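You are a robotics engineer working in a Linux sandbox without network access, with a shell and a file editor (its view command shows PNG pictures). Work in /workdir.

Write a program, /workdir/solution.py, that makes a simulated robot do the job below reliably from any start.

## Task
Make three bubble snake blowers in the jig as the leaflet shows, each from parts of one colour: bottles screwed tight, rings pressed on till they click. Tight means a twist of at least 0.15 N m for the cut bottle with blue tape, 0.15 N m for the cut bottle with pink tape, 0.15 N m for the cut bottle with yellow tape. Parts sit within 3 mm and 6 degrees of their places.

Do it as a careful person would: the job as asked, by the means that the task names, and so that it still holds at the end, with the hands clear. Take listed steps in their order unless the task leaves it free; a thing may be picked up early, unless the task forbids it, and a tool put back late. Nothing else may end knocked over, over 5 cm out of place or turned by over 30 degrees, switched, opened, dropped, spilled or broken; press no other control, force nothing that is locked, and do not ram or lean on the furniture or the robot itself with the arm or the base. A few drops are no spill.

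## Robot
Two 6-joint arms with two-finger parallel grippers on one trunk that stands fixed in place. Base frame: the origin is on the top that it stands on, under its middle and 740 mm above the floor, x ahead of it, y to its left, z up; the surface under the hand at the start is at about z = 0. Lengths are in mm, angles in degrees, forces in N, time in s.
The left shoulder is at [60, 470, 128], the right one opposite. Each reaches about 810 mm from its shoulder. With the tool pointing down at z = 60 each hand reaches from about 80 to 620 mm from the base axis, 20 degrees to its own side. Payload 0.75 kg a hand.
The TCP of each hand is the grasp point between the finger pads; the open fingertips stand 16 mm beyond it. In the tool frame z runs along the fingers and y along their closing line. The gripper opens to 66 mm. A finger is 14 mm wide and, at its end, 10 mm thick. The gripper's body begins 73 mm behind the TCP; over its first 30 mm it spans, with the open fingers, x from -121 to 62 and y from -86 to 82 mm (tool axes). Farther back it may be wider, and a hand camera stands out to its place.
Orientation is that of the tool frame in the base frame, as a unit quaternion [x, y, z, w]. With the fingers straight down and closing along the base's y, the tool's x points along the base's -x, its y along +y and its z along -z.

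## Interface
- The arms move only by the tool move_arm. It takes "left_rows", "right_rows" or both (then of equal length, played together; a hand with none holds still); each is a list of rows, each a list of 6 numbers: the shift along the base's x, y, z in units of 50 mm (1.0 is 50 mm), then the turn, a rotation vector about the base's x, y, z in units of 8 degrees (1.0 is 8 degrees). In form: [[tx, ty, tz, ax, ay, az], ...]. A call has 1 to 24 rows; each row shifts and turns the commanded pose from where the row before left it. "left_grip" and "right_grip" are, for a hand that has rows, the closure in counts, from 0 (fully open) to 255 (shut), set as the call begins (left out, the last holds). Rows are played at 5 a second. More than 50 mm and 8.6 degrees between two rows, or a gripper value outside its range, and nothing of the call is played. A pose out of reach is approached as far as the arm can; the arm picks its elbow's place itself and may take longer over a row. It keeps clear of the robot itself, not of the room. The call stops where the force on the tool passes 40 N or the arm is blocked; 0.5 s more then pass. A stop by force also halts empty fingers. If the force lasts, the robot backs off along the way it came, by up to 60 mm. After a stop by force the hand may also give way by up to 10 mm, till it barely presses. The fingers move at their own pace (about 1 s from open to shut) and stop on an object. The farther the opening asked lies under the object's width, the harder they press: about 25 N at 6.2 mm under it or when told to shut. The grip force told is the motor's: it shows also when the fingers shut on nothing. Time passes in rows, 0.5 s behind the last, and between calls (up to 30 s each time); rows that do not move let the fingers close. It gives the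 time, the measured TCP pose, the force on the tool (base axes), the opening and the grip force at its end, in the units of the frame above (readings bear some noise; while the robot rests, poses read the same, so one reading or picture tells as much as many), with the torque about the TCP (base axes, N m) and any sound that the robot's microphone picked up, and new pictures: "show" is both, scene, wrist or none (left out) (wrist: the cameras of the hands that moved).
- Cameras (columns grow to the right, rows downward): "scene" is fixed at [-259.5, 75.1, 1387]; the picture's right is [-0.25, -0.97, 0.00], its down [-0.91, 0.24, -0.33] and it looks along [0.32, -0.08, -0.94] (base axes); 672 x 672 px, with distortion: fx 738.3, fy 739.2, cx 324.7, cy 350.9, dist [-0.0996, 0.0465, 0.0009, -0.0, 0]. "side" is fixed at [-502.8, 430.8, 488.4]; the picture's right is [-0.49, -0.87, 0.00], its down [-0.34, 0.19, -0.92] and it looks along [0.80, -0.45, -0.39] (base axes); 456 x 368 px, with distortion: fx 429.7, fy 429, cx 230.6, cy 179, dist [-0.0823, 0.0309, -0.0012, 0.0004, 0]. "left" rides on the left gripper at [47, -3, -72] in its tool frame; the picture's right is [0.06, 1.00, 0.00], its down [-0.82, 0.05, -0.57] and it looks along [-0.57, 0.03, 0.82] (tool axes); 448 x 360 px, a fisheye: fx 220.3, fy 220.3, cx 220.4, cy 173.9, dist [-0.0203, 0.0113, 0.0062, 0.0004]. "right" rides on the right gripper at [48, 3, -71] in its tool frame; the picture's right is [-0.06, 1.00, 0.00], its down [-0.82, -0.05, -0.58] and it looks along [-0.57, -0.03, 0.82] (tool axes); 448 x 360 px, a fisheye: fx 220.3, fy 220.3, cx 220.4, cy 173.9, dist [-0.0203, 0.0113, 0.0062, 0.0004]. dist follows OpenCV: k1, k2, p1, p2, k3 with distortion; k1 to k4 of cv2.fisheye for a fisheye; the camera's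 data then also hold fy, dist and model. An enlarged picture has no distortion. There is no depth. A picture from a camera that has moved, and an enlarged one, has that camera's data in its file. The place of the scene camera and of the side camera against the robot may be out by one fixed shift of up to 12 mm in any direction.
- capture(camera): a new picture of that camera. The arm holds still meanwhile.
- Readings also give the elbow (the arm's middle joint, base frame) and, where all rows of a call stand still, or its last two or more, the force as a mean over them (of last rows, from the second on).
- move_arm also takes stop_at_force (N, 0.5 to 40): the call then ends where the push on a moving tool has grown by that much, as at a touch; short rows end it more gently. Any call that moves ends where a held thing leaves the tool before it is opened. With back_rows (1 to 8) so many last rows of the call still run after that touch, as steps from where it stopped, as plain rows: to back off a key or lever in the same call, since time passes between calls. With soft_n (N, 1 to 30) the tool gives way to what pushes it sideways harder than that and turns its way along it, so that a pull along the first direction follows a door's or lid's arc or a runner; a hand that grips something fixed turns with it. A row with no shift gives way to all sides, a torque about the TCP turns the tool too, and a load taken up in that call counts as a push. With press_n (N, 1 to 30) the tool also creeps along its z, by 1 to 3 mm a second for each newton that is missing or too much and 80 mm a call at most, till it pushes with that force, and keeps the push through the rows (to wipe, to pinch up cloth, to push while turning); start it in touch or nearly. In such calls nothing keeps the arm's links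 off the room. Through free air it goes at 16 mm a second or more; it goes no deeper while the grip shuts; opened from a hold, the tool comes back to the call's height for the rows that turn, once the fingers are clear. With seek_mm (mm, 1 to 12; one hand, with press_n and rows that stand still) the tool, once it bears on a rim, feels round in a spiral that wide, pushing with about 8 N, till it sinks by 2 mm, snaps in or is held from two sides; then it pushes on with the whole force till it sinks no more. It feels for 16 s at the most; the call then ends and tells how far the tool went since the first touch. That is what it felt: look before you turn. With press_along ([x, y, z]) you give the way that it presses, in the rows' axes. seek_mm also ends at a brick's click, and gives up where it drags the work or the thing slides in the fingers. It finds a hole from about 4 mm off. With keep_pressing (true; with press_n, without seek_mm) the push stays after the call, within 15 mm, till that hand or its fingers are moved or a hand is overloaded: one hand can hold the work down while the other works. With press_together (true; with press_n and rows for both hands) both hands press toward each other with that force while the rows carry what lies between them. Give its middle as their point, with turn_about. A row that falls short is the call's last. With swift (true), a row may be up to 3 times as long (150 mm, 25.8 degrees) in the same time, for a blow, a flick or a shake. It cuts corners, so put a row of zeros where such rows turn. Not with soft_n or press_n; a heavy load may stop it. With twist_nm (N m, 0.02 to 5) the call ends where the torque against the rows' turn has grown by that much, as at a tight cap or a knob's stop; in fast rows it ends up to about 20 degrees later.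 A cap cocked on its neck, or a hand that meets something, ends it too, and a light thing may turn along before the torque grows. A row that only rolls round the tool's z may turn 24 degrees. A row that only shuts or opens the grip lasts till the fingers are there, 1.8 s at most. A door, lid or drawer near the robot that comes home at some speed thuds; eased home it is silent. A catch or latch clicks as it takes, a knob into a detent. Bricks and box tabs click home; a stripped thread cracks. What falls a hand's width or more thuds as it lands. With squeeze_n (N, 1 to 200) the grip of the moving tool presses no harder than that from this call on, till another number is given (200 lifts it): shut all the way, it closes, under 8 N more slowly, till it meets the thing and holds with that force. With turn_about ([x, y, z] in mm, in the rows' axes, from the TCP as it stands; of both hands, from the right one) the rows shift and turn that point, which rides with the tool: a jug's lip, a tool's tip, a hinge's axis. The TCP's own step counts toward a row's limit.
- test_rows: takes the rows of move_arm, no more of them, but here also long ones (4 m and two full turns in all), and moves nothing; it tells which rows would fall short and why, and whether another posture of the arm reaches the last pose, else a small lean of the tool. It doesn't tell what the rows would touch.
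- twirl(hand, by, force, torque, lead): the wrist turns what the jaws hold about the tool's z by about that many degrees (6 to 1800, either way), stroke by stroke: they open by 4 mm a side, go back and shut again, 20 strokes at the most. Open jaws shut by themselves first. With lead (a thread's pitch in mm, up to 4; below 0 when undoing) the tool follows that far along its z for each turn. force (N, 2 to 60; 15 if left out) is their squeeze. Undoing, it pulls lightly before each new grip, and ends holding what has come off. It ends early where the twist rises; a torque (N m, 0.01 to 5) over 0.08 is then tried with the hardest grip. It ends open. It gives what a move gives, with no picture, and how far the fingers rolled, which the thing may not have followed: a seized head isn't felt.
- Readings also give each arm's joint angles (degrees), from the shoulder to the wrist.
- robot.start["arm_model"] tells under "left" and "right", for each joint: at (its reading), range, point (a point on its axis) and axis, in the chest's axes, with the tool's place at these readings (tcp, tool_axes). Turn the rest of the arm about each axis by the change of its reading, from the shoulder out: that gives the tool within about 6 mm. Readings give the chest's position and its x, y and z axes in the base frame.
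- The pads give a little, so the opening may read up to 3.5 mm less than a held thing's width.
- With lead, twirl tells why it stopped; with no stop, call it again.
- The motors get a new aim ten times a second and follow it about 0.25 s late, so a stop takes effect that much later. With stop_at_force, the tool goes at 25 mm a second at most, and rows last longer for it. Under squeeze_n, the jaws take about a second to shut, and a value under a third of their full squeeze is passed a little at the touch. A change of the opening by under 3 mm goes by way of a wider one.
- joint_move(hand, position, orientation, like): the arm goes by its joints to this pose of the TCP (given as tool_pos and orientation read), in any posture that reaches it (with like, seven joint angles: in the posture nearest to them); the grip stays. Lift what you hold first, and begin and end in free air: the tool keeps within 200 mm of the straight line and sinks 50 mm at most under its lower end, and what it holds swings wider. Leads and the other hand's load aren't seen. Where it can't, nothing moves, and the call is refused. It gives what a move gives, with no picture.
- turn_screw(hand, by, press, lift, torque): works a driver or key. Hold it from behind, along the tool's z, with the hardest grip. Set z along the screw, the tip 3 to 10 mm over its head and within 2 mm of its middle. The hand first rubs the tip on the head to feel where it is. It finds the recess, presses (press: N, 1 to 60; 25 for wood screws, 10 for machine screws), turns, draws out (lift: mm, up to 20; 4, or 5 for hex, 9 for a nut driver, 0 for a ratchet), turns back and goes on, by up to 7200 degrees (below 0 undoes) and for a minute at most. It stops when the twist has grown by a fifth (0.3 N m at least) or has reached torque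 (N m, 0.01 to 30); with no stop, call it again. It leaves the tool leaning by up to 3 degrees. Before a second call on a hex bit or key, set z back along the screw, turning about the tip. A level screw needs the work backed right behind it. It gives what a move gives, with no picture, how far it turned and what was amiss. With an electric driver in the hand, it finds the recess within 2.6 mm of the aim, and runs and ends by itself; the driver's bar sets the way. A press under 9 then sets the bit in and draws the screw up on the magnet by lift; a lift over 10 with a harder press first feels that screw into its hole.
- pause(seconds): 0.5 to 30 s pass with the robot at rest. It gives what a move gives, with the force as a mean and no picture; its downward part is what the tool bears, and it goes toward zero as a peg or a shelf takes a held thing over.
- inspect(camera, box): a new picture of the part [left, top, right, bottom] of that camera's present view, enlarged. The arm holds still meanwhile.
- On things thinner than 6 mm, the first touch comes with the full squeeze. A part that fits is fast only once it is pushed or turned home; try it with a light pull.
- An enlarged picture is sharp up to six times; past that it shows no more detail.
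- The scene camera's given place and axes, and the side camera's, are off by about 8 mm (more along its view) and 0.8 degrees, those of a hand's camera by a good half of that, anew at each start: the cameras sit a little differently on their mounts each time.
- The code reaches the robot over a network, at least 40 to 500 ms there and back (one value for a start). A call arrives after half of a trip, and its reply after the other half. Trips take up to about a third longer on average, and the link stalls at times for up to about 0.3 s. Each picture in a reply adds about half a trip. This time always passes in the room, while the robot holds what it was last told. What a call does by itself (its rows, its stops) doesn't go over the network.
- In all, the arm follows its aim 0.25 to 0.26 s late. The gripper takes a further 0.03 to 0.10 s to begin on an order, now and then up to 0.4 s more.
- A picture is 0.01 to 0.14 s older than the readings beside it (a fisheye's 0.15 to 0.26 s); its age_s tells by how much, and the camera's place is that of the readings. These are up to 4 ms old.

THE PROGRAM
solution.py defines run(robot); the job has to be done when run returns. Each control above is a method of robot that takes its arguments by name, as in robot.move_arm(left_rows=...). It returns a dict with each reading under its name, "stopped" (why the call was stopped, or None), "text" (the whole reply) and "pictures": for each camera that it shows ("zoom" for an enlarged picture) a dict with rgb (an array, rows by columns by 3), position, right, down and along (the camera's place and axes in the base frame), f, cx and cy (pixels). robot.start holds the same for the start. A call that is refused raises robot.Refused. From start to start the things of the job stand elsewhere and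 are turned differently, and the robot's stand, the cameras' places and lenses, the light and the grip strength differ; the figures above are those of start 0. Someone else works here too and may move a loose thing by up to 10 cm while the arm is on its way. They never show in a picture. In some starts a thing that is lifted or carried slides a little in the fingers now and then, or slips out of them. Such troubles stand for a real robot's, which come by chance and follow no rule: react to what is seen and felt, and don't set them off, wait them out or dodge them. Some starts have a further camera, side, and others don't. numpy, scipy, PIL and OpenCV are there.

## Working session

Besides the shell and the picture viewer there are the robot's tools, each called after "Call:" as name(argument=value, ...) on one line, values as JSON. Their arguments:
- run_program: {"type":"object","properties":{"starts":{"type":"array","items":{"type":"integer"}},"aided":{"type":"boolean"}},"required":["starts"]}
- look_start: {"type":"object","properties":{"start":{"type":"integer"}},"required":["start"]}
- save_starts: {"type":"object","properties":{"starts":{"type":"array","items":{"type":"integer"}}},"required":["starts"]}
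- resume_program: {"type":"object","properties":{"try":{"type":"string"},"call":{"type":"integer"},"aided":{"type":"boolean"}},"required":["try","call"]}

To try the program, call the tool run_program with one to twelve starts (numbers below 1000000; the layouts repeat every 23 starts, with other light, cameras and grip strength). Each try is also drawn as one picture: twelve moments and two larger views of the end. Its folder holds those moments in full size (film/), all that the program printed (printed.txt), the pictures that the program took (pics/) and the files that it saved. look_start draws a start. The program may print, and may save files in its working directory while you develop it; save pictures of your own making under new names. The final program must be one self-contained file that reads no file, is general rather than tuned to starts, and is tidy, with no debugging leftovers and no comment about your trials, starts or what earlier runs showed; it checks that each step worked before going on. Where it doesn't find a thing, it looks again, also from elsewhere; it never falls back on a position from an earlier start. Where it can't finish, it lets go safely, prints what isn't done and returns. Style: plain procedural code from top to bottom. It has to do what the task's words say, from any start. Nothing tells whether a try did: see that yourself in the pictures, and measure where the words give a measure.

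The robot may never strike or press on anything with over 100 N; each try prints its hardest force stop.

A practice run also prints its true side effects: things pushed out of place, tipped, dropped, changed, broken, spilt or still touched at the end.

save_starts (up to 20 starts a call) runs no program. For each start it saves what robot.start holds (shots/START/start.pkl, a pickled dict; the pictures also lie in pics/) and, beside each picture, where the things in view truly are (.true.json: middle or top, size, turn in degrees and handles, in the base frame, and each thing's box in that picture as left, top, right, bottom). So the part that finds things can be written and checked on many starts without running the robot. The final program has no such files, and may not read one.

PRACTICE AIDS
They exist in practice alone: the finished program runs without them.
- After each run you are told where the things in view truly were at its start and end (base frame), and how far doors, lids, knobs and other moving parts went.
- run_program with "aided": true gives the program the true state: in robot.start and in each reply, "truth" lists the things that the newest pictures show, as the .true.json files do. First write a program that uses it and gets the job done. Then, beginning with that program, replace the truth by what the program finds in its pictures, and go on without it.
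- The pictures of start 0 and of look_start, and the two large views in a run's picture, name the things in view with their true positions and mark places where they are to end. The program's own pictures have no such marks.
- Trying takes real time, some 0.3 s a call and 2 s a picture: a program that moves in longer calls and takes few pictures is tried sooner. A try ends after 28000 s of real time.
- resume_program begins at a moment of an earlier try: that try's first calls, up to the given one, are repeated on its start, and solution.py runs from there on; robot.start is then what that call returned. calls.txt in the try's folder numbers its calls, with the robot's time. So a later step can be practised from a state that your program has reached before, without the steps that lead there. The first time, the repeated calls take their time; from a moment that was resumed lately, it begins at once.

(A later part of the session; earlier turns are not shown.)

```bash
cd /workdir; cat src/e_find.py src/e_furniture.py src/f_motion.py
```

```text
def in_sight(views, thing, count=5):
    """The views that show a thing best. Seen along its axis, a bottle's tape is too thin to tell."""
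    middle = centre_of(thing)
    near = [view for view in views if scale_at(view, middle) > .35 and shown(view, project(view, [middle]))[0]]
    if thing['part'][0] == 'bottle':
        near = [view for view in near if abs(unit(middle - eye_of(view)) @ thing['T'][:3, 2]) < .94]
    return sorted(near, key=lambda view: -scale_at(view, middle))[:count]


def judge(views, guess, fallen=False):
    """A guess fitted to all views that show it, and its merit: how well they bear it out.

    A part that has fallen may rest in any attitude, and on top of other things."""
    slack = 3 if lean(guess['T']) < 10 else 12
    near = in_sight(views, guess)
    if not near:
        return dict(guess, merit=0.)
    if fallen and 'ray' in guess:
        poses = [shift(*guess['ray'] / guess['ray'][2] * rise) @ guess['T'] for rise in range(0, 41, 10)]
        guess = dict(guess, T=max(poses, key=lambda T: sum(overlap(view, SHAPES[guess['part']], T, 3)[0] for view in near)))
    thing = fit_part(near, guess, [15, 15, 2 * slack, slack, slack, 20], 7)
    results = [overlap(view, SHAPES[thing['part']], thing['T'], 2) for view in in_sight(views, thing, 8)]
    matches = sorted((match for match, _, sight in results if sight > .7), reverse=True)
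    best, low = matches[:max(2, len(matches) - 2)], lowest(thing['part'][0], thing['T'])
    unlikely = max(0, -6 - low) / 40 if fallen else max(0, abs(low - 6) - 12) / 40 + .1 * (lean(thing['T']) > 10)
    return dict(thing, merit=sum(best) / (len(best) + .25) + thing['support'] - unlikely)


def tidied(T):
    """A pose, levelled where it is nearly upright."""
    return levelled(T) if lean(T) < 6 else T


def covers(thing, view, pixel):
    """Whether a pixel lies on a thing's coloured portion."""
    return norm(np.cross(centre_of(thing) - eye_of(view), rays(view, pixel))) < radius_of(thing['part'][0]) + 3


def find_parts(views, wanted, known, hints=(), fallen=()):
    """Look for the wanted parts in the views: at the hints, and among the patches that the known things don't explain."""
    def beyond_doubt(option):
        return option['merit'] > (1.5 if option['part'] in fallen else 1.2)

    found, options, wanted = [], [judge(views, hint, hint['part'] in fallen) for hint in hints], list(wanted)
    for attitudes in (UPRIGHT, TIPPED):
        spots = [(view, colour, *patch) for view in views for colour in {colour for _, colour in wanted}
                 for patch in patches(view, colour)]
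        for view, colour, pixel, size in sorted(spots, key=lambda spot: -spot[3]):
            sure = known + found + list(filter(beyond_doubt, options))
            if not any(thing['part'][1] == colour and covers(thing, view, pixel) for thing in sure):
                parts = sorted({part for part in wanted if part[1] == colour})
                options += [judge(views, guess, guess['part'] in fallen) for guess in guesses(view, pixel, size, parts, attitudes)]
        for option in sorted(options, key=lambda option: -option['merit']):
            apart = all(norm(centre_of(option) - centre_of(thing)) > 22 for thing in known + found)
            if (beyond_doubt(option) if attitudes is UPRIGHT else option['merit'] > .8) and option['part'] in wanted and apart:
                wanted.remove(option['part'])
                found.append(dict(option, T=tidied(option['T'])))
    return found


def averaged(views, feature, points):
    """The mean of a picture feature at points in space, over the views that show them."""
    total, count = 0., 1e-3
    for view in views:
        pixels = project(view, points)
        weight = shown(view, pixels) * np.clip(650 - norm(points - eye_of(view), axis=-1), 0, 200) / 200
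        total, count = total + weight * sample(feature(view), pixels), count + weight
    return total / np.maximum(count, .5)


def find_boards(views):
    """The jig and the peg board, each as pose and support, from a top view of the wood on the table."""
    ground = mesh(np.arange(-150, 850, 4), np.arange(-850, 850, 4))
    window = mesh(np.arange(-180, 181, 4), np.arange(-180, 181, 4))
    wood = averaged(views, lambda view: np.clip(likeness(view, 'wood') / .1 - .7, 0, 1),
                    np.concatenate([ground, np.full_like(ground[..., :1], 13)], -1)).astype(np.float32) - .3

    def outside(shape, T, points):
        return (np.abs((points - T[:2, 3]) @ T[:2, :2]) - shape[0]['high'][2, :2]).max(-1)

    def best_place(shape, wood):
        best = (-np.inf,)
        for yaw in range(0, 180, 3):
            out = outside(shape, spin(yaw), window)
            score = cv2.matchTemplate(wood, np.where(out < 0, 1, -1 * (out < 12)).astype(np.float32), cv2.TM_CCORR)
            row, column = np.unravel_index(score.argmax(), score.shape)
            best = max(best, (score[row, column], yaw, *ground[row + 45, column + 45]))
        guess = shift(*best[2:]) @ spin(best[1])
        near = [view for view in views if scale_at(view, guess[:3, 3]) > .5] or views
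        T, support = fit(near, shape, guess, [8, 8, .3, .1, .1, 3], 8)
        return (T, support), np.where(outside(shape, T, ground) < 8, np.float32(0), wood)

    first, rest = best_place(JIG, wood)
    second, other_rest = best_place(JIG, rest)
    if second[1] > first[1]:
        first, rest = second, np.where(other_rest == rest, wood, np.float32(0))
    return first, best_place(PEG_BOARD, rest)[0]


def find_leaflet(views):
    """The pose of the leaflet's stand: its sheet is printed on, and lighter than what surrounds it."""
    foot, top = LEAFLET[0]['low'][0] * [1, 0, 1], LEAFLET[0]['high'][0] * [1, 0, 1]

    def on_sheet(across, up):
        points = mesh(across, up).reshape(-1, 2)
        return foot + points[:, 1:] * unit(top - foot) + points[:, :1] * [0, 1, 0]

    def border(out):
        return np.vstack([on_sheet([-210 - out, 210 + out], np.linspace(20, 277, 8)),
                          on_sheet(np.linspace(-190, 190, 8), [-out, 297 + out])])

    def grey(view):
        return np.log(blurred(view, .6).mean(-1) + 20)

    def busy(view):
        return cv2.blur(np.clip(standing_out(-grey(view), 7) * 6 - .3, 0, 1), (9, 9))

    def placed(points, places):
        return np.array([apply(shift(x, y) @ spin(yaw), points) for x, y, yaw in places])

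    places = mesh(np.arange(440, 620, 20), np.arange(-460, 460, 15), [-12, 0, 12]).reshape(-1, 3)
    score = averaged(views, busy, placed(on_sheet(np.linspace(-190, 190, 9), np.linspace(30, 270, 5)), places)).mean(1)
    best = places[score.argmax()] * [1, 1, 0]
    for step, counts in ((10, (7, 14, 4)), (4, (4, 4, 4))):
        places = best + mesh(*(np.arange(-n, n + 1) for n in counts)).reshape(-1, 3) * step * [1, 1, .35]
        inside, outside = placed(border(-.8 * step), places), placed(border(.8 * step), places)
        score = 0.
        for view in views:
            a, b = project(view, inside), project(view, outside)
            score += (np.clip(sample(grey(view), a) - sample(grey(view), b), -.1, .25) * (shown(view, a) & shown(view, b))).sum(1)
        best = places[score.argmax()]
    return fit(views, LEAFLET, shift(*best[:2]) @ spin(best[2]), [4, 4, .3, .1, .1, 1.5], 5)[0]

# ---------------------------------------------------------------- keeping clear of things

LIMITS = np.array([[-165, -95, 20, -160, 8, -160], [165, 62, 150, 160, 121, 160]])
LEVERS = np.array([8, 8, 7, 2.5, 3.5, 2])  # about how far the hand moves for a degree of each joint
# boxes round the hand as x, |y| and z ranges in the tool frame; the y of a finger counts from its inner face
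FINGER_BOXES = np.array([[-4, 10, 0, 10, 0, 16], [-10, 17, 0, 15, -20, 0], [-19, 25, 0, 22, -42, -20], [-28, 31, 0, 28, -73, -42]])
BODY_BOXES = np.array([[-28, 28, 0, 86, -103, -73], [20, 63, 0, 16, -103, -70], [-121, -28, 0, 25, -142, -93],
                       [-36, 36, 0, 42, -230, -100]])


def skin(profile, step, margin=0.):
    """Points (x, y, z, margin) on the surface of a round body with an outline of (z, radius)."""
    outline = np.array([(profile[0][0], 0), *profile, (profile[-1][0], 0)], float)
    rings = [p for a, b in zip(outline, outline[1:]) for p in np.linspace(a, b, int(norm(b - a) / step) + 1, endpoint=False)]
    points = np.vstack([circle(radius, z, int(2 * np.pi * radius / step) + 1) for z, radius in rings])
    return np.c_[points, np.full(len(points), margin)]


def slab(low, high, step, margin=0.):
    """Points (x, y, z, margin) on the top and the sides of the solid between two oblongs."""
    faces = [high] + [[low[i], low[i - 1], high[i - 1], high[i]] for i in range(4)]
    points = []
    for a, b, c, d in faces:
        across = int(norm(b - a) / step) + 2
        points.append(np.linspace(np.linspace(a, b, across), np.linspace(d, c, across), int(norm(d - a) / step) + 2).reshape(-1, 3))
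    return np.c_[np.vstack(points), np.full(len(np.vstack(points)), margin)]


def moved(T, points):
    return np.c_[apply(T, points[:, :3]), points[:, 3]]


SKINS = {kind: skin(profile, 8) for kind, profile in PROFILES.items()}
SKINS['mouthpiece'] = skin(PROFILES['mouthpiece'] + [(43.8, 14.4), (30, 14.4)], 8)  # with its cup open
ROBOT_SKIN = np.vstack([skin([(0, 52), (60, 48), (62, 34), (95, 34)], 14, 5),
                        moved(pose(rot([0, -14, 0]), [0, 0, 80]), skin([(0, 20), (500, 20)], 20, 14))] +
                       [moved(shift(60, y), skin([(0, 102), (79, 102), (80, 55), (165, 55)], 14, 8))
                        for y in (-SHOULDER[1], SHOULDER[1])])


def furniture_skin(job):
    sockets = [moved(shift(x), skin([(12, 28), (41.2, 28)], 8)) for x in SOCKETS.values()]
    pegs = [moved(shift(*peg['axis']), skin([(14, 8), (34, 8)], 8)) for peg in PEG_BOARD[1:]]
    return np.vstack([ROBOT_SKIN, moved(job['leaflet'], slab(LEAFLET[0]['low'], LEAFLET[0]['high'], 18, 7)),
                      moved(job['jig'], np.vstack([slab(JIG[0]['low'], JIG[0]['high'], 10, 1)] + sockets)),
                      moved(job['peg board'], np.vstack([slab(PEG_BOARD[0]['low'], PEG_BOARD[0]['high'], 10, 1)] + pegs))])


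def obstacles(job, *leave_out):
    return np.vstack([job['furniture']] + [moved(thing['T'], SKINS[thing['part'][0]]) for thing in job['things']
                                           if not any(thing is other for other in leave_out)])


def hand_room(tool, width, points):
    """The distance from the hand, open to width, to the nearest of the points or to the table."""
    boxes = np.vstack([FINGER_BOXES + np.array([0, 0, 1, 1, 0, 0]) * width / 2, BODY_BOXES])
    centres, halves = (boxes[:, 1::2] + boxes[:, ::2]) / 2, (boxes[:, 1::2] - boxes[:, ::2]) / 2
    up = tool[2, :3] * [1, -np.sign(tool[2, 1]), 1]
    table = (tool[2, 3] + centres @ up - halves @ np.abs(up)).min() + 5
    P = (points[:, :3] - tool[:3, 3]) @ tool[:3, :3]
    P[:, 1] = np.abs(P[:, 1])
    near = (P[:, 1] < 120) & (np.abs(P[:, 0] + 30) < 125) & (np.abs(P[:, 2] + 105) < 155)
    gaps = np.maximum(np.abs(P[near, None] - centres) - halves, 0)
    return min(table, (np.sqrt((gaps * gaps).sum(-1).min(1)) - points[near, 3]).min(initial=30))


def body_room(T, length, radius, points):
    """The distance from a cylinder along T's z to the nearest of the points."""
    P = (points[:, :3] - T[:3, 3]) @ T[:3, :3]
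    side = np.maximum(np.hypot(P[:, 0], P[:, 1]) - radius, 0)
    return (np.hypot(side, np.maximum(np.abs(P[:, 2] - length / 2) - length / 2, 0)) - points[:, 3]).min(initial=1e3)


def part_room(kind, T, points):
    return body_room(T, height_of(kind), radius_of(kind), points)


def arm_room(hand, q, width, points):
    """The least room round the hand and the forearm, the arm's own upper arm included."""
    upper, fore, tool = links(hand, q)
    own = np.c_[apply(upper, np.linspace(UP * 40, UP * 220, 7)), np.full(7, 32)]
    return min(hand_room(tool, width, np.vstack([points, own])), body_room(fore, FOREARM, 32, points[points[:, 2] > 60]))


def joints_for(arm, T):
    """The true joint angles that put the TCP at T, or None where the arm can't take them."""
    q = inverse(arm['hand'], T @ shift(*-tcp_offset(arm)))
    return q if q is not None and (q > LIMITS[0]).all() and (q < LIMITS[1]).all() else None


def tcp_offset(arm):
    return apply(arm['on_tool'] @ arm['mount'], arm['tcp']) if 'tcp' in arm else np.zeros(3)


def tool_of(arm):
    """Where the tool truly is."""
    return forward(arm['hand'], arm['q']) @ shift(*tcp_offset(arm))


def home_of(hand):
    return inverse(hand, pointing([270, 480 * SIDE[hand], 250]))


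def between(a, b, step):
    return np.linspace(a, b, int(norm((b - a) * LEVERS) / step) + 2)[1:]


def other_arm(job, arm):
    return next(other for other in job['arms'].values() if other is not arm)


def room_gauge(job, arm):
    """A function that gives, for joint angles, the room round an arm and round what it holds."""
    hand, held, other = arm['hand'], arm['held'], other_arm(job, arm)
    _, fore, tool = links(other['hand'], other['q'])
    points = np.vstack([obstacles(job, held), np.c_[apply(fore, np.linspace(0 * UP, FOREARM * UP, 6)), np.full(6, 50)],
                        np.c_[apply(tool, [[0, 0, -20], [-20, 0, -110]]), [70, 115]]])

    def room(q):
        gap = arm_room(hand, q, arm['width'], points)
        if held:
            T = forward(hand, q) @ arm['grip']
            gap = min(gap, part_room(held['part'][0], T, points), lowest(held['part'][0], T))
        return gap
    return room


def waypoints(arm, ends):
    """Joint angles to go by: over both ends of a move, and high over the table."""
    hand, nodes = arm['hand'], [home_of(arm['hand'])]
    for q, rise, share in itertools.product(ends, (35, 90, 170), (0, .12, .3)):
        T = forward(hand, q)
        inward = (SHOULDER * [1, SIDE[hand], 1] - T[:3, 3]) * [share, share, 0]
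        nodes.append(joints_for(arm, shift(*inward + UP * rise) @ T))
    nodes += [q - [0, angle, 0, 0, 0, 0] for q in ends for angle in (5, 12, 24) if q[1] - angle > LIMITS[0, 1]]
    nodes += [joints_for(arm, pointing([x, y * SIDE[hand], 300], heading * SIDE[hand], 15))
              for x, y, heading in itertools.product((180, 330), (120, 300), (-130, -50, 30))]
    return [q for q in nodes if q is not None]


def shortest(nodes, clear):
    """The hops of the shortest clear way from the first of the nodes to the second, or None."""
    cost, checked = norm((nodes[:, None] - nodes) * LEVERS, axis=-1) + 30, set()
    while True:
        length, before = dijkstra(cost, indices=1, return_predecessors=True)
        if np.isinf(length[0]):
            return None
        hops, node = [], 0
        while node != 1:
            hops.append((node, before[node]))
            node = before[node]
        for a, b in hops:
            if (a, b) not in checked and not all(clear(q) for q in between(nodes[a], nodes[b], 20)):
                cost[a, b] = cost[b, a] = np.inf
                break
            checked.add((a, b))
        else:
            return [(nodes[a], nodes[b]) for a, b in hops]


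def route(job, arm, goal):
    """Joint angles that lead to the goal with room for the arm and for what it holds."""
    room = room_gauge(job, arm)
    ends = [(q, room(q)) for q in (arm['q'], goal)]
    for wanted in (22, 12, 5):
        def clear(q):
            return room(q) > min(wanted, *(gap - 2 + wanted / 180 * norm((q - end) * LEVERS) for end, gap in ends))

        hops = shortest(np.array([arm['q'], goal, *filter(clear, waypoints(arm, (arm['q'], goal)))]), clear)
        if hops:
            return [q for a, b in hops for q in between(a, b, 30 if arm['held'] else 42)]
    raise RuntimeError('no free way for the %s arm' % arm['hand'])


# ---------------------------------------------------------------- moving

STILL = [0.] * 6
FRICTION = 8


def play_at(q):
    """How far each joint's aim runs ahead of the joint when it moves; the shoulder's grows with its load."""
    return np.array([.12, np.clip(.47 + .013 * q[1], .3, .95), .45, .05, .08, .1])


def take_reading(job, reply):
    for hand, arm in job['arms'].items():
        arm.update(reply=reply, q=read_joints(reply, hand) + arm['offsets'], width=reply[hand + '_gripper_width'])
        if arm['held']:
            arm['held']['T'] = tool_of(arm) @ arm['grip']


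def push_of(arm):
    """How hard the tool bears on what is under it; friction alone shows as up to FRICTION."""
    return arm['reply'][arm['hand'] + '_contact_force'][2]


def rows_for(arm, path):
    """Rows that lead the joints along a path, taking up each joint's play where it turns round."""
    rows, q = [], arm['q']
    for target in path:
        play = play_at(q)
        lead = np.where(np.abs(target - q) > .08, np.sign(target - q) * play, np.clip(arm['lead'], -play, play))
        A, B = (forward(arm['hand'], aim - arm['offsets']) for aim in (q + arm['lead'], target + lead))
        row = np.r_[(B[:3, 3] - A[:3, 3]) / 50, rotvec(B[:3, :3] @ A[:3, :3].T) / 8]
        count = int(max(norm(row[:3]), norm(row[3:])) / .98) + 1
        rows += [(row / count).tolist()] * count
        q, arm['lead'] = target, lead
    return rows


def drive(job, paths, show=False, touching=False, **options):
    """Play a path of joint angles for each hand named; gives the last reply.

    In free air, a miss is made up for in later moves. In touch it is not, so the push stays bounded."""
    arms = [job['arms'][hand] for hand in paths]
    rows = {arm['hand'] + '_rows': rows_for(arm, paths[arm['hand']]) for arm in arms}
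    count = max(1, max(map(len, rows.values())) + 2 * show)
    for first in range(0, count, 24):
        last = min(first + 24, count)
        reply = job['robot'].move_arm(**{key: (value + [STILL] * count)[first:last] for key, value in rows.items()},
                                      show='wrist' if show and last == count else 'none', **options)
        job['heard'] += str(reply.get('heard') or '')
        if reply['stopped']:
            break
    goals = [(paths[arm['hand']] or [arm['q']])[-1] for arm in arms]
    take_reading(job, reply)
    for arm, goal in zip(arms, goals):
        limit = 0 if reply['stopped'] else np.inf if touching or push_of(arm) > FRICTION else play_at(goal)
        arm['lead'] = np.clip(arm['lead'] + goal - arm['q'], -limit, limit)
    if reply['stopped'] and 'torque' not in reply['stopped']:
        job['upset'] = True
        raise RuntimeError(reply['stopped'])
    return reply


def reaching(arm, T):
    """The joint angles for a tool pose; where that would stretch the arm, the tool leans a little."""
    axis = unit(np.cross(UP, SHOULDER * [1, SIDE[arm['hand']], 1] - T[:3, 3]))
    for angle in range(12):
        q = inverse(arm['hand'], nudge(T, np.r_[0, 0, 0, angle * axis], T[:3, 3]) @ shift(*-tcp_offset(arm)))
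        if q is not None and q[2] > 18:
            return q
    raise RuntimeError('out of reach of the %s arm' % arm['hand'])


def line_to(arm, goal, step):
    """Joint angles along the straight line from the tool's pose to the goal."""
    start = tool_of(arm)
    way = np.r_[goal[:3, 3] - start[:3, 3], rotvec(goal[:3, :3] @ start[:3, :3].T)]
    count = int(max(norm(way[:3]), 2 * norm(way[3:])) / step) + 1
    return [reaching(arm, nudge(start, way * k / count, start[:3, 3])) for k in range(1, count + 1)]


def glide(job, arm, goal, step=10., **options):
    return drive(job, {arm['hand']: line_to(arm, goal, step)}, **options)


def settle(job, arm, goal, point=(0, 0, 0), within=.8):
    """Come down in ever shorter steps till a point that rides with the tool is where the goal puts it.

    The hand turns back up only where it is far too low, which keeps the joints' play taken up.
    Where it meets something on the way, it stays just above that."""
    for steps_left in range(9, -1, -1):
        miss = apply(tool_of(arm), point) - apply(goal, point)
        twist, too_low = norm(rotvec(goal[:3, :3] @ tool_of(arm)[:3, :3].T)), miss[2] < -max(3, 2.5 * within)
        if push_of(arm) > FRICTION:
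            goal = shift(z=max(0, miss[2] + 1.5)) @ goal
            glide(job, arm, goal, 7)
        elif too_low and steps_left > 2:
            glide(job, arm, shift(z=10) @ goal, 7)
        elif too_low or max(norm(miss[:2]), twist / 1.2, miss[2] / 1.3) < within:
            return
        else:
            glide(job, arm, shift(z=min(miss[2], .25 * miss[2])) @ goal, 7)


def travel(job, arm, goal, **options):
    """Go by a free way to the tool pose or the joint angles goal.

    The arm sags on its way, so it goes with its shoulder raised and comes down most of that at the end."""
    q = goal if np.ndim(goal) == 1 else reaching(arm, goal)
    path, shoulder = route(job, arm, q), np.eye(6)[1]
    if len(path) > 3:
        drive(job, {arm['hand']: [point - min(2, .7 * k) * shoulder for k, point in enumerate(path, 1)]})
        path = between(arm['q'], q, 12)
    return drive(job, {arm['hand']: [point - .4 * shoulder for point in path]}, **options)


def vantage(job, arm, tool, pivot):
    """Joint angles to look from, or None: the tool leans about the pivot till it is in reach, and rises till it has room."""
    room, axis = room_gauge(job, arm), unit(np.cross(UP, SHOULDER * [1, SIDE[arm['hand']], 1] - pivot))
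    for rise, angle in itertools.product(range(0, 140, 15), range(0, 50, 4)):
        q = joints_for(arm, nudge(tool, np.r_[rise * UP, angle * axis], pivot))
        if q is not None and q[2] > 35 and room(q) > 12:
            return q
    return None


def set_fingers(job, arm, width, squeeze=200, **options):
    counts = int(np.clip(round(255 * (1 - width / 66)), 0, 255))
    return drive(job, {arm['hand']: []}, touching=True, squeeze_n=squeeze, **{arm['hand'] + '_grip': counts}, **options)


def look(job, arm, reply=None):
    """The hand camera's view: from a reply that holds its picture, or else a new one."""
    if not (reply and arm['hand'] in (reply.get('pictures') or ())):
        reply = job['robot'].capture(camera=arm['hand'])
    view = hand_view(arm, arm['reply'], reply['pictures'][arm['hand']])
    if 'tcp' in arm:
        arm['on_tool'] = view['on_tool']
        mask_fingers(arm, view)
    return view
```

```bash
cd /workdir; cat src/g_plan.py src/h_survey.py
```

```text
# ---------------------------------------------------------------- choosing hands, grasps and resting places

TILTS = [0, 15, -15, 30, -30, 45, -45, 60, -60, 75, 90, 105, 120, 135]  # of the hand against the part's axis
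GRIP_HEIGHTS = {'mouthpiece': 41, 'valve': 22, 'bottle': 96, 'hood': 11, 'ring': 7.5}
GRIPS = {kind: [(height, tilt) for tilt in TILTS] for kind, height in GRIP_HEIGHTS.items()}
GRIPS['bottle'] = [(height, tilt) for tilt in TILTS for height in (96, 68, 8) if height > 8 or tilt >= 90]
GRIPS['hood'] += [(11, tilt) for tilt in (150, 165, 180)]
for upended in ('mouthpiece', 'valve'):
    GRIPS[upended] += [(1, tilt) for tilt in (135, 150, 165)]
TELLING_TILTS = {'mouthpiece': 30, 'valve': 0}  # below these, the camera looks too nearly along the part to see it lean
RISES = {'mouthpiece': 48, 'valve': 40, 'bottle': 42, 'hood': 36, 'ring': 36}  # straight way down to a part or a place
BEARERS = {'valve': 'mouthpiece', 'bottle': 'mouthpiece', 'hood': 'bottle', 'ring': 'hood'}
SEATS = {'mouthpiece': 12.6, 'valve': 30, 'bottle': 31.7, 'hood': 96, 'ring': 11}  # above the origin of the bearer
PADS = np.array([3.2, 0, 11])  # in the tool frame
HEADINGS = np.arange(0, 360, 20)
NO_MOVE = dict(cost=np.inf)


def part_for(kind, colour):
    return kind, 'orange' if kind == 'valve' else colour


def placed(job, kind, colour):
    """The part of a kind that sits in the blower of a colour, or None."""
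    return next((thing for thing in job['things'] if thing['socket'] == colour and thing['part'][0] == kind), None)


def seat_of(job, kind, colour):
    bearer = placed(job, BEARERS.get(kind), colour)
    return (bearer['T'] if bearer else job['jig'] @ shift(SOCKETS[colour])) @ shift(z=SEATS[kind])


def width_at(kind, height):
    return 2 * np.interp(height, *np.array(PROFILES[kind]).T)


def opening_for(width):
    return min(66., width + 18)


def grasp_of(height, tilt, heading):
    """A tool pose in a part's frame, with the middle of the pads on the part's axis."""
    return pointing(UP * height, heading, tilt) @ shift(*-PADS)


def strain(arm, kind, width, tool, points):
    """How awkward it is to come straight down to a tool pose with open fingers; infinite where it can't be done."""
    if tool[2, 2] > -.2 or abs(tool[2, 1]) > .45:
        return np.inf
    path = [joints_for(arm, shift(z=rise) @ tool) for rise in (RISES[kind], 0, RISES[kind] / 2)]
    if any(q is None for q in path):
        return np.inf
    room = 12.
    for q in path:
        room = min(room, arm_room(arm['hand'], q, opening_for(width), points))
        if room < 1:
            return np.inf
    if norm(np.abs(tool[:2, 3]) - SHOULDER[:2]) < 190:  # the robot keeps its bases clear of a fully open hand
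        room = min(room, max(.8, hand_room(tool, 66, ROBOT_SKIN) - 4))
    elbow, (roll, pitch, twist) = min(q[2] for q in path), np.abs(path[1][3:])
    failures = sum(norm(T[:3, 3] - tool[:3, 3]) < 20 and np.sum(T[:3, :3] * tool[:3, :3]) > 2.85 for T in arm['failed'])
    return (12 / room + (max(0, 60 - elbow) / 12) ** 2 + (roll / 70) ** 2 + (twist / 170) ** 2 + max(0, 25 - pitch) / 10
            + ((180 - lean(tool)) / 30) ** 2 + 20 * tool[2, 1] ** 2 + 4 * failures)


def covered(kind, T, points, margin):
    """Whether any of the points lies in the way of a part that goes straight up from T."""
    P = apply(inv(T), np.vstack([points[:, :3] - UP * rise for rise in range(8, RISES[kind], 8)]))
    return (norm(P[:, :2], axis=1) < np.interp(P[:, 2], *np.array(PROFILES[kind]).T, -99, -99) + margin).any()


def place_for(job, thing, T, socket=None, gone=()):
    """A pose for a thing among the obstacles, with room to remember how awkward its grasps are."""
    stack = [other for other in job['things'] if socket and other['socket'] == socket]
    points = obstacles(job, thing, *stack, *gone)
    blocked = covered(thing['part'][0], T, points[len(job['furniture']):], 5 if socket else -3)
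    near = norm(points[:, :2] - T[:2, 3], axis=1) < 170 + 1.2 * points[:, 2]
    return dict(kind=thing['part'][0], T=T, socket=socket, points=points[near], blocked=blocked, strains={})


def strains_at(place, arm, height, tilt):
    """How awkward each heading of a grasp is. A bottle is screwed in with an upright hand."""
    key, kind = (arm['hand'], height, tilt), place['kind']
    if key not in place['strains']:
        barred = place['blocked'] or place['socket'] and kind == 'bottle' and (tilt, height) != (0, GRIP_HEIGHTS[kind])
        unsure = max(0, TELLING_TILTS.get(kind, tilt) - tilt) / 7 if place['socket'] else 0
        place['strains'][key] = np.full(len(HEADINGS), np.inf) if barred else np.array(
            [strain(arm, kind, width_at(kind, height), place['T'] @ grasp_of(height, tilt, heading), place['points'])
             for heading in HEADINGS]) + abs(height - GRIP_HEIGHTS[kind]) / 50 + unsure
    return place['strains'][key]


def best_move(job, start, goal):
    """The best way for one hand to take a part from one place to another."""
    best, kind, turns = NO_MOVE, start['kind'], HEADINGS - HEADINGS[:, None]
    for (height, tilt), arm in itertools.product(GRIPS[kind], job['arms'].values()):
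        if (max(0, abs(tilt) - lean(goal['T'])) / 30) ** 2 + 2 > best['cost']:
            break
        picks = strains_at(start, arm, height, tilt)
        if np.isinf(picks).all():
            continue
        costs = picks[:, None] + strains_at(goal, arm, height, tilt)
        if kind == 'mouthpiece' and goal['socket']:
            costs[turns % 60 != 0] = np.inf
        i, j = np.unravel_index(costs.argmin(), costs.shape)
        if costs[i, j] < best['cost']:
            best = dict(cost=costs[i, j], arm=arm, grasp=grasp_of(height, tilt, HEADINGS[i]), width=width_at(kind, height),
                        goal=goal['T'] @ spin(turns[i, j]), socket=goal['socket'])
    return best


def cheapest(moves):
    return min(moves, key=lambda move: move['cost'], default=NO_MOVE)


def best_way(job, start, goal, *stops):
    """The first move and the whole cost of the best way that calls at no more than one place of each list of stops."""
    best = best_move(job, start, goal)
    for place in stops[0] if stops and best['cost'] > 10 else []:
        move = best_move(job, start, place)
        if move['cost'] + 4 < best['cost']:
            best = cheapest([best, dict(move, cost=move['cost'] + 2 + best_way(job, place, goal, *stops[1:])['cost'])])
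    return best


def free_spots(job, kind):
    """Free spots on the table, some that suit each hand and some that suit both."""
    spots, points = mesh(np.arange(120, 481, 15), np.arange(-420, 421, 15)).reshape(-1, 2), obstacles(job)
    room = cKDTree(points[points[:, 2] < 200, :2]).query(spots)[0] - radius_of(kind)
    left, right = (norm(spots - SHOULDER[:2] * [1, s], axis=1) for s in SIDE.values())
    for reach, count in ((np.maximum(left, right), 3), (np.abs(left - 350), 2), (np.abs(right - 350), 2)):
        score = np.where(room > 18, reach - 2 * np.minimum(room, 70), np.inf)
        for _ in range(count):
            if np.isfinite(score.min()):
                spot = spots[score.argmin()]
                score[norm(spots - spot, axis=1) < 70] = np.inf
                yield spot


def resting_places(job, thing):
    """Free places where a thing can stand, and free places where it can lie."""
    kind, points = thing['part'][0], obstacles(job, thing)
    spots = list(free_spots(job, kind))
    lying = [on_table(kind, rot([0, 0, yaw]) @ rot([0, LYING[kind], 0]), spot)
             for spot in spots[-4:] for yaw in range(0, 360, 60) if kind in LYING]
    return ([place_for(job, thing, shift(*spot)) for spot in spots],
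            [place_for(job, thing, T) for T in lying if part_room(kind, T, points) > 15])


def least_strain(job, place):
    best = np.inf
    for (height, tilt), arm in itertools.product(GRIPS[place['kind']], job['arms'].values()):
        if best > 6:
            best = min(best, strains_at(place, arm, height, tilt).min())
    return best


def gap_to(thing, point):
    """The distance, seen from above, from a point to a thing."""
    return norm(apply(thing['T'], SKINS[thing['part'][0]][:, :3])[:, :2] - point[:2], axis=1).min()


def hindrance(job, thing, place, waiting):
    """The loose thing that had better be cleared away from a place, if any."""
    middle, awkward = centre_of(dict(thing, T=place['T'])), least_strain(job, place)
    near = sorted((other for other in job['things'] if not other['socket'] and gap_to(other, middle) < 120
                   and not any(other is one for one in (thing, *waiting))), key=lambda other: gap_to(other, middle))
    for count, other in enumerate(near[:4] if awkward > 6 else [], 1):
        if least_strain(job, place_for(job, thing, place['T'], place['socket'], near[:count])) + 4 < awkward:
            return other
    return None


def ends_for(job, thing, colour):
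    """The place of a thing and, with a colour, its seat in that blower."""
    start = place_for(job, thing, thing['T'])
    return [start, place_for(job, thing, seat_of(job, thing['part'][0], colour), colour)] if colour else [start]


def next_move(job, thing, colour=None, waiting=()):
    """The move that gets a thing nearer to the blower of a colour or, with no colour, out of the way."""
    ends, best = ends_for(job, thing, colour), NO_MOVE
    for place in ends if len(waiting) < 2 else []:
        other = hindrance(job, thing, place, waiting)
        move = next_move(job, other, None, (*waiting, thing)) if other else NO_MOVE
        if move['cost'] < 40:
            return dict(move, cost=move['cost'] + 8)
    standing, lying = resting_places(job, thing)
    for stops in ([standing], [lying + standing, standing]):
        if best['cost'] > 25 and colour:
            best = best_way(job, *ends, *stops)
        elif best['cost'] > 25:
            best = cheapest(best_move(job, *ends, place) for place in stops[0])
    if np.isinf(best['cost']) and lean(thing['T']) > 135:  # first to where there is room to turn it over
        best = cheapest(best_move(job, ends[0], place_for(job, thing, turned_over(place['kind'], place['T']))) for place in standing)
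    return dict(best, thing=thing)


def plan(job, steps):
    """The next move toward one of the steps: to a blower, to a better place, or clearing the way."""
    pairs = [(thing, colour) for kind, colour in steps for thing in job['things']
             if thing['part'] == part_for(kind, colour) and not thing['socket']]
    best = cheapest(dict(best_move(job, *ends_for(job, *pair)), thing=pair[0]) for pair in pairs)
    for pair in pairs:
        if best['cost'] > (10 if best.get('socket') else 25):
            best = cheapest([best, next_move(job, *pair)])
    return best


# ---------------------------------------------------------------- surveying the table

# x, y and heading of the left hand's views; the right hand's mirror them
STATIONS = [(330, 540, 80), (420, 380, -5), (400, 170, -30), (170, 170, 0), (280, 90, -90), (330, 330, -90), (260, 400, -160)]
OTHER_STATIONS = [(400, 480, 30), (380, 260, 50), (330, 130, 10), (200, 130, -45), (380, 150, -135), (240, 270, -60), (300, 520, 140)]


def new_job(robot):
    arms = {hand: dict(hand=hand, offsets=np.zeros(6), mount=np.eye(4), lead=np.zeros(6), held=None, span=0., failed=[])
            for hand in SIDE}
    job = dict(robot=robot, arms=arms, things=[], heard='', upset=False, lost=None, fallen=set())
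    take_reading(job, robot.start)
    return job


def tour(job, stations, height):
    """Both hands' views from high over the table. The hands take turns in the middle."""
    views = []
    for pair in list(zip(stations, stations[2:] + stations[:2])) + [None]:
        paths = {}
        for i, (hand, arm) in enumerate(job['arms'].items()):
            goal = home_of(hand)
            if pair:
                x, y, heading = pair[i]
                goal = inverse(hand, pointing([x, y * SIDE[hand], height], heading * SIDE[hand]))
            paths[hand] = list(between(arm['q'], goal, 45))
        reply = drive(job, paths, show=bool(pair))
        if pair:
            views += [look(job, arm, reply) for arm in job['arms'].values()]
    return views


def survey(job):
    """Calibrate the arms and find the parts, the jig, the peg board and the leaflet."""
    arms = job['arms']
    views = tour(job, STATIONS, 235)
    for hand, arm in arms.items():
        own = [view for view in views if view['hand'] == hand]
        arm['lens'] = dict(own[0], cache={})
        find_fingers(arm, own)
        for view in own:
            mask_fingers(arm, view)
    for stations in (OTHER_STATIONS, None):
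        counts = calibrate(arms, views)
        take_reading(job, arms['left']['reply'])
        job['things'] = find_parts(views, PARTS, [])
        if stations is None or min(counts) >= 10 and not missing(job):
            break
        views += tour(job, stations, 235)
    (job['jig'], _), (job['peg board'], _) = find_boards(views)
    job['leaflet'] = find_leaflet(views)
    job['furniture'] = furniture_skin(job)


def look_round(job, arm, point):
    """One hand's views of the surroundings of a point, from up to three sides."""
    views, ahead = [], bearing(point - SHOULDER * [1, SIDE[arm['hand']], 1])
    for heading in ahead + np.array([-70, 0, 70]):
        tool = shift(*point[:2]) @ spin(heading) @ pointing([-90, 0, 195])
        q = vantage(job, arm, tool, tool[:3, 3])
        if q is not None:
            views.append(look(job, arm, travel(job, arm, q, show=True)))
    return views


def go_home(job):
    for arm in sorted(job['arms'].values(), key=lambda arm: norm((arm['q'] - home_of(arm['hand'])) * LEVERS), reverse=True):
        send_home(job, arm)


def send_home(job, arm):
    if norm((arm['q'] - home_of(arm['hand'])) * LEVERS) > 60:
        travel(job, arm, home_of(arm['hand']))


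def forget(job, thing):
    job['things'] = [other for other in job['things'] if other is not thing]


def missing(job):
    parts = list(PARTS)
    for thing in job['things']:
        parts.remove(thing['part'])
    return parts


def search(job):
    """Look for the parts whose places aren't known: near where one was lost, then all over the table.

    After a fall or a bump, all loose parts are looked for anew."""
    lost, job['lost'] = job['lost'], None
    if lost and not job['upset']:
        job['things'] += find_parts(look_round(job, *lost), missing(job), job['things'], fallen=job['fallen'])
    views, loose = [], [thing for thing in job['things'] if not thing['socket']]
    for stations in (STATIONS, OTHER_STATIONS):
        if missing(job) or job['upset']:
            go_home(job)
            views += tour(job, stations, 235)
            fitted = [thing for thing in job['things'] if thing['socket']]
            job.update(things=fitted, upset=False)
            job['things'] = fitted + find_parts(views, missing(job), fitted, loose, job['fallen'])
```

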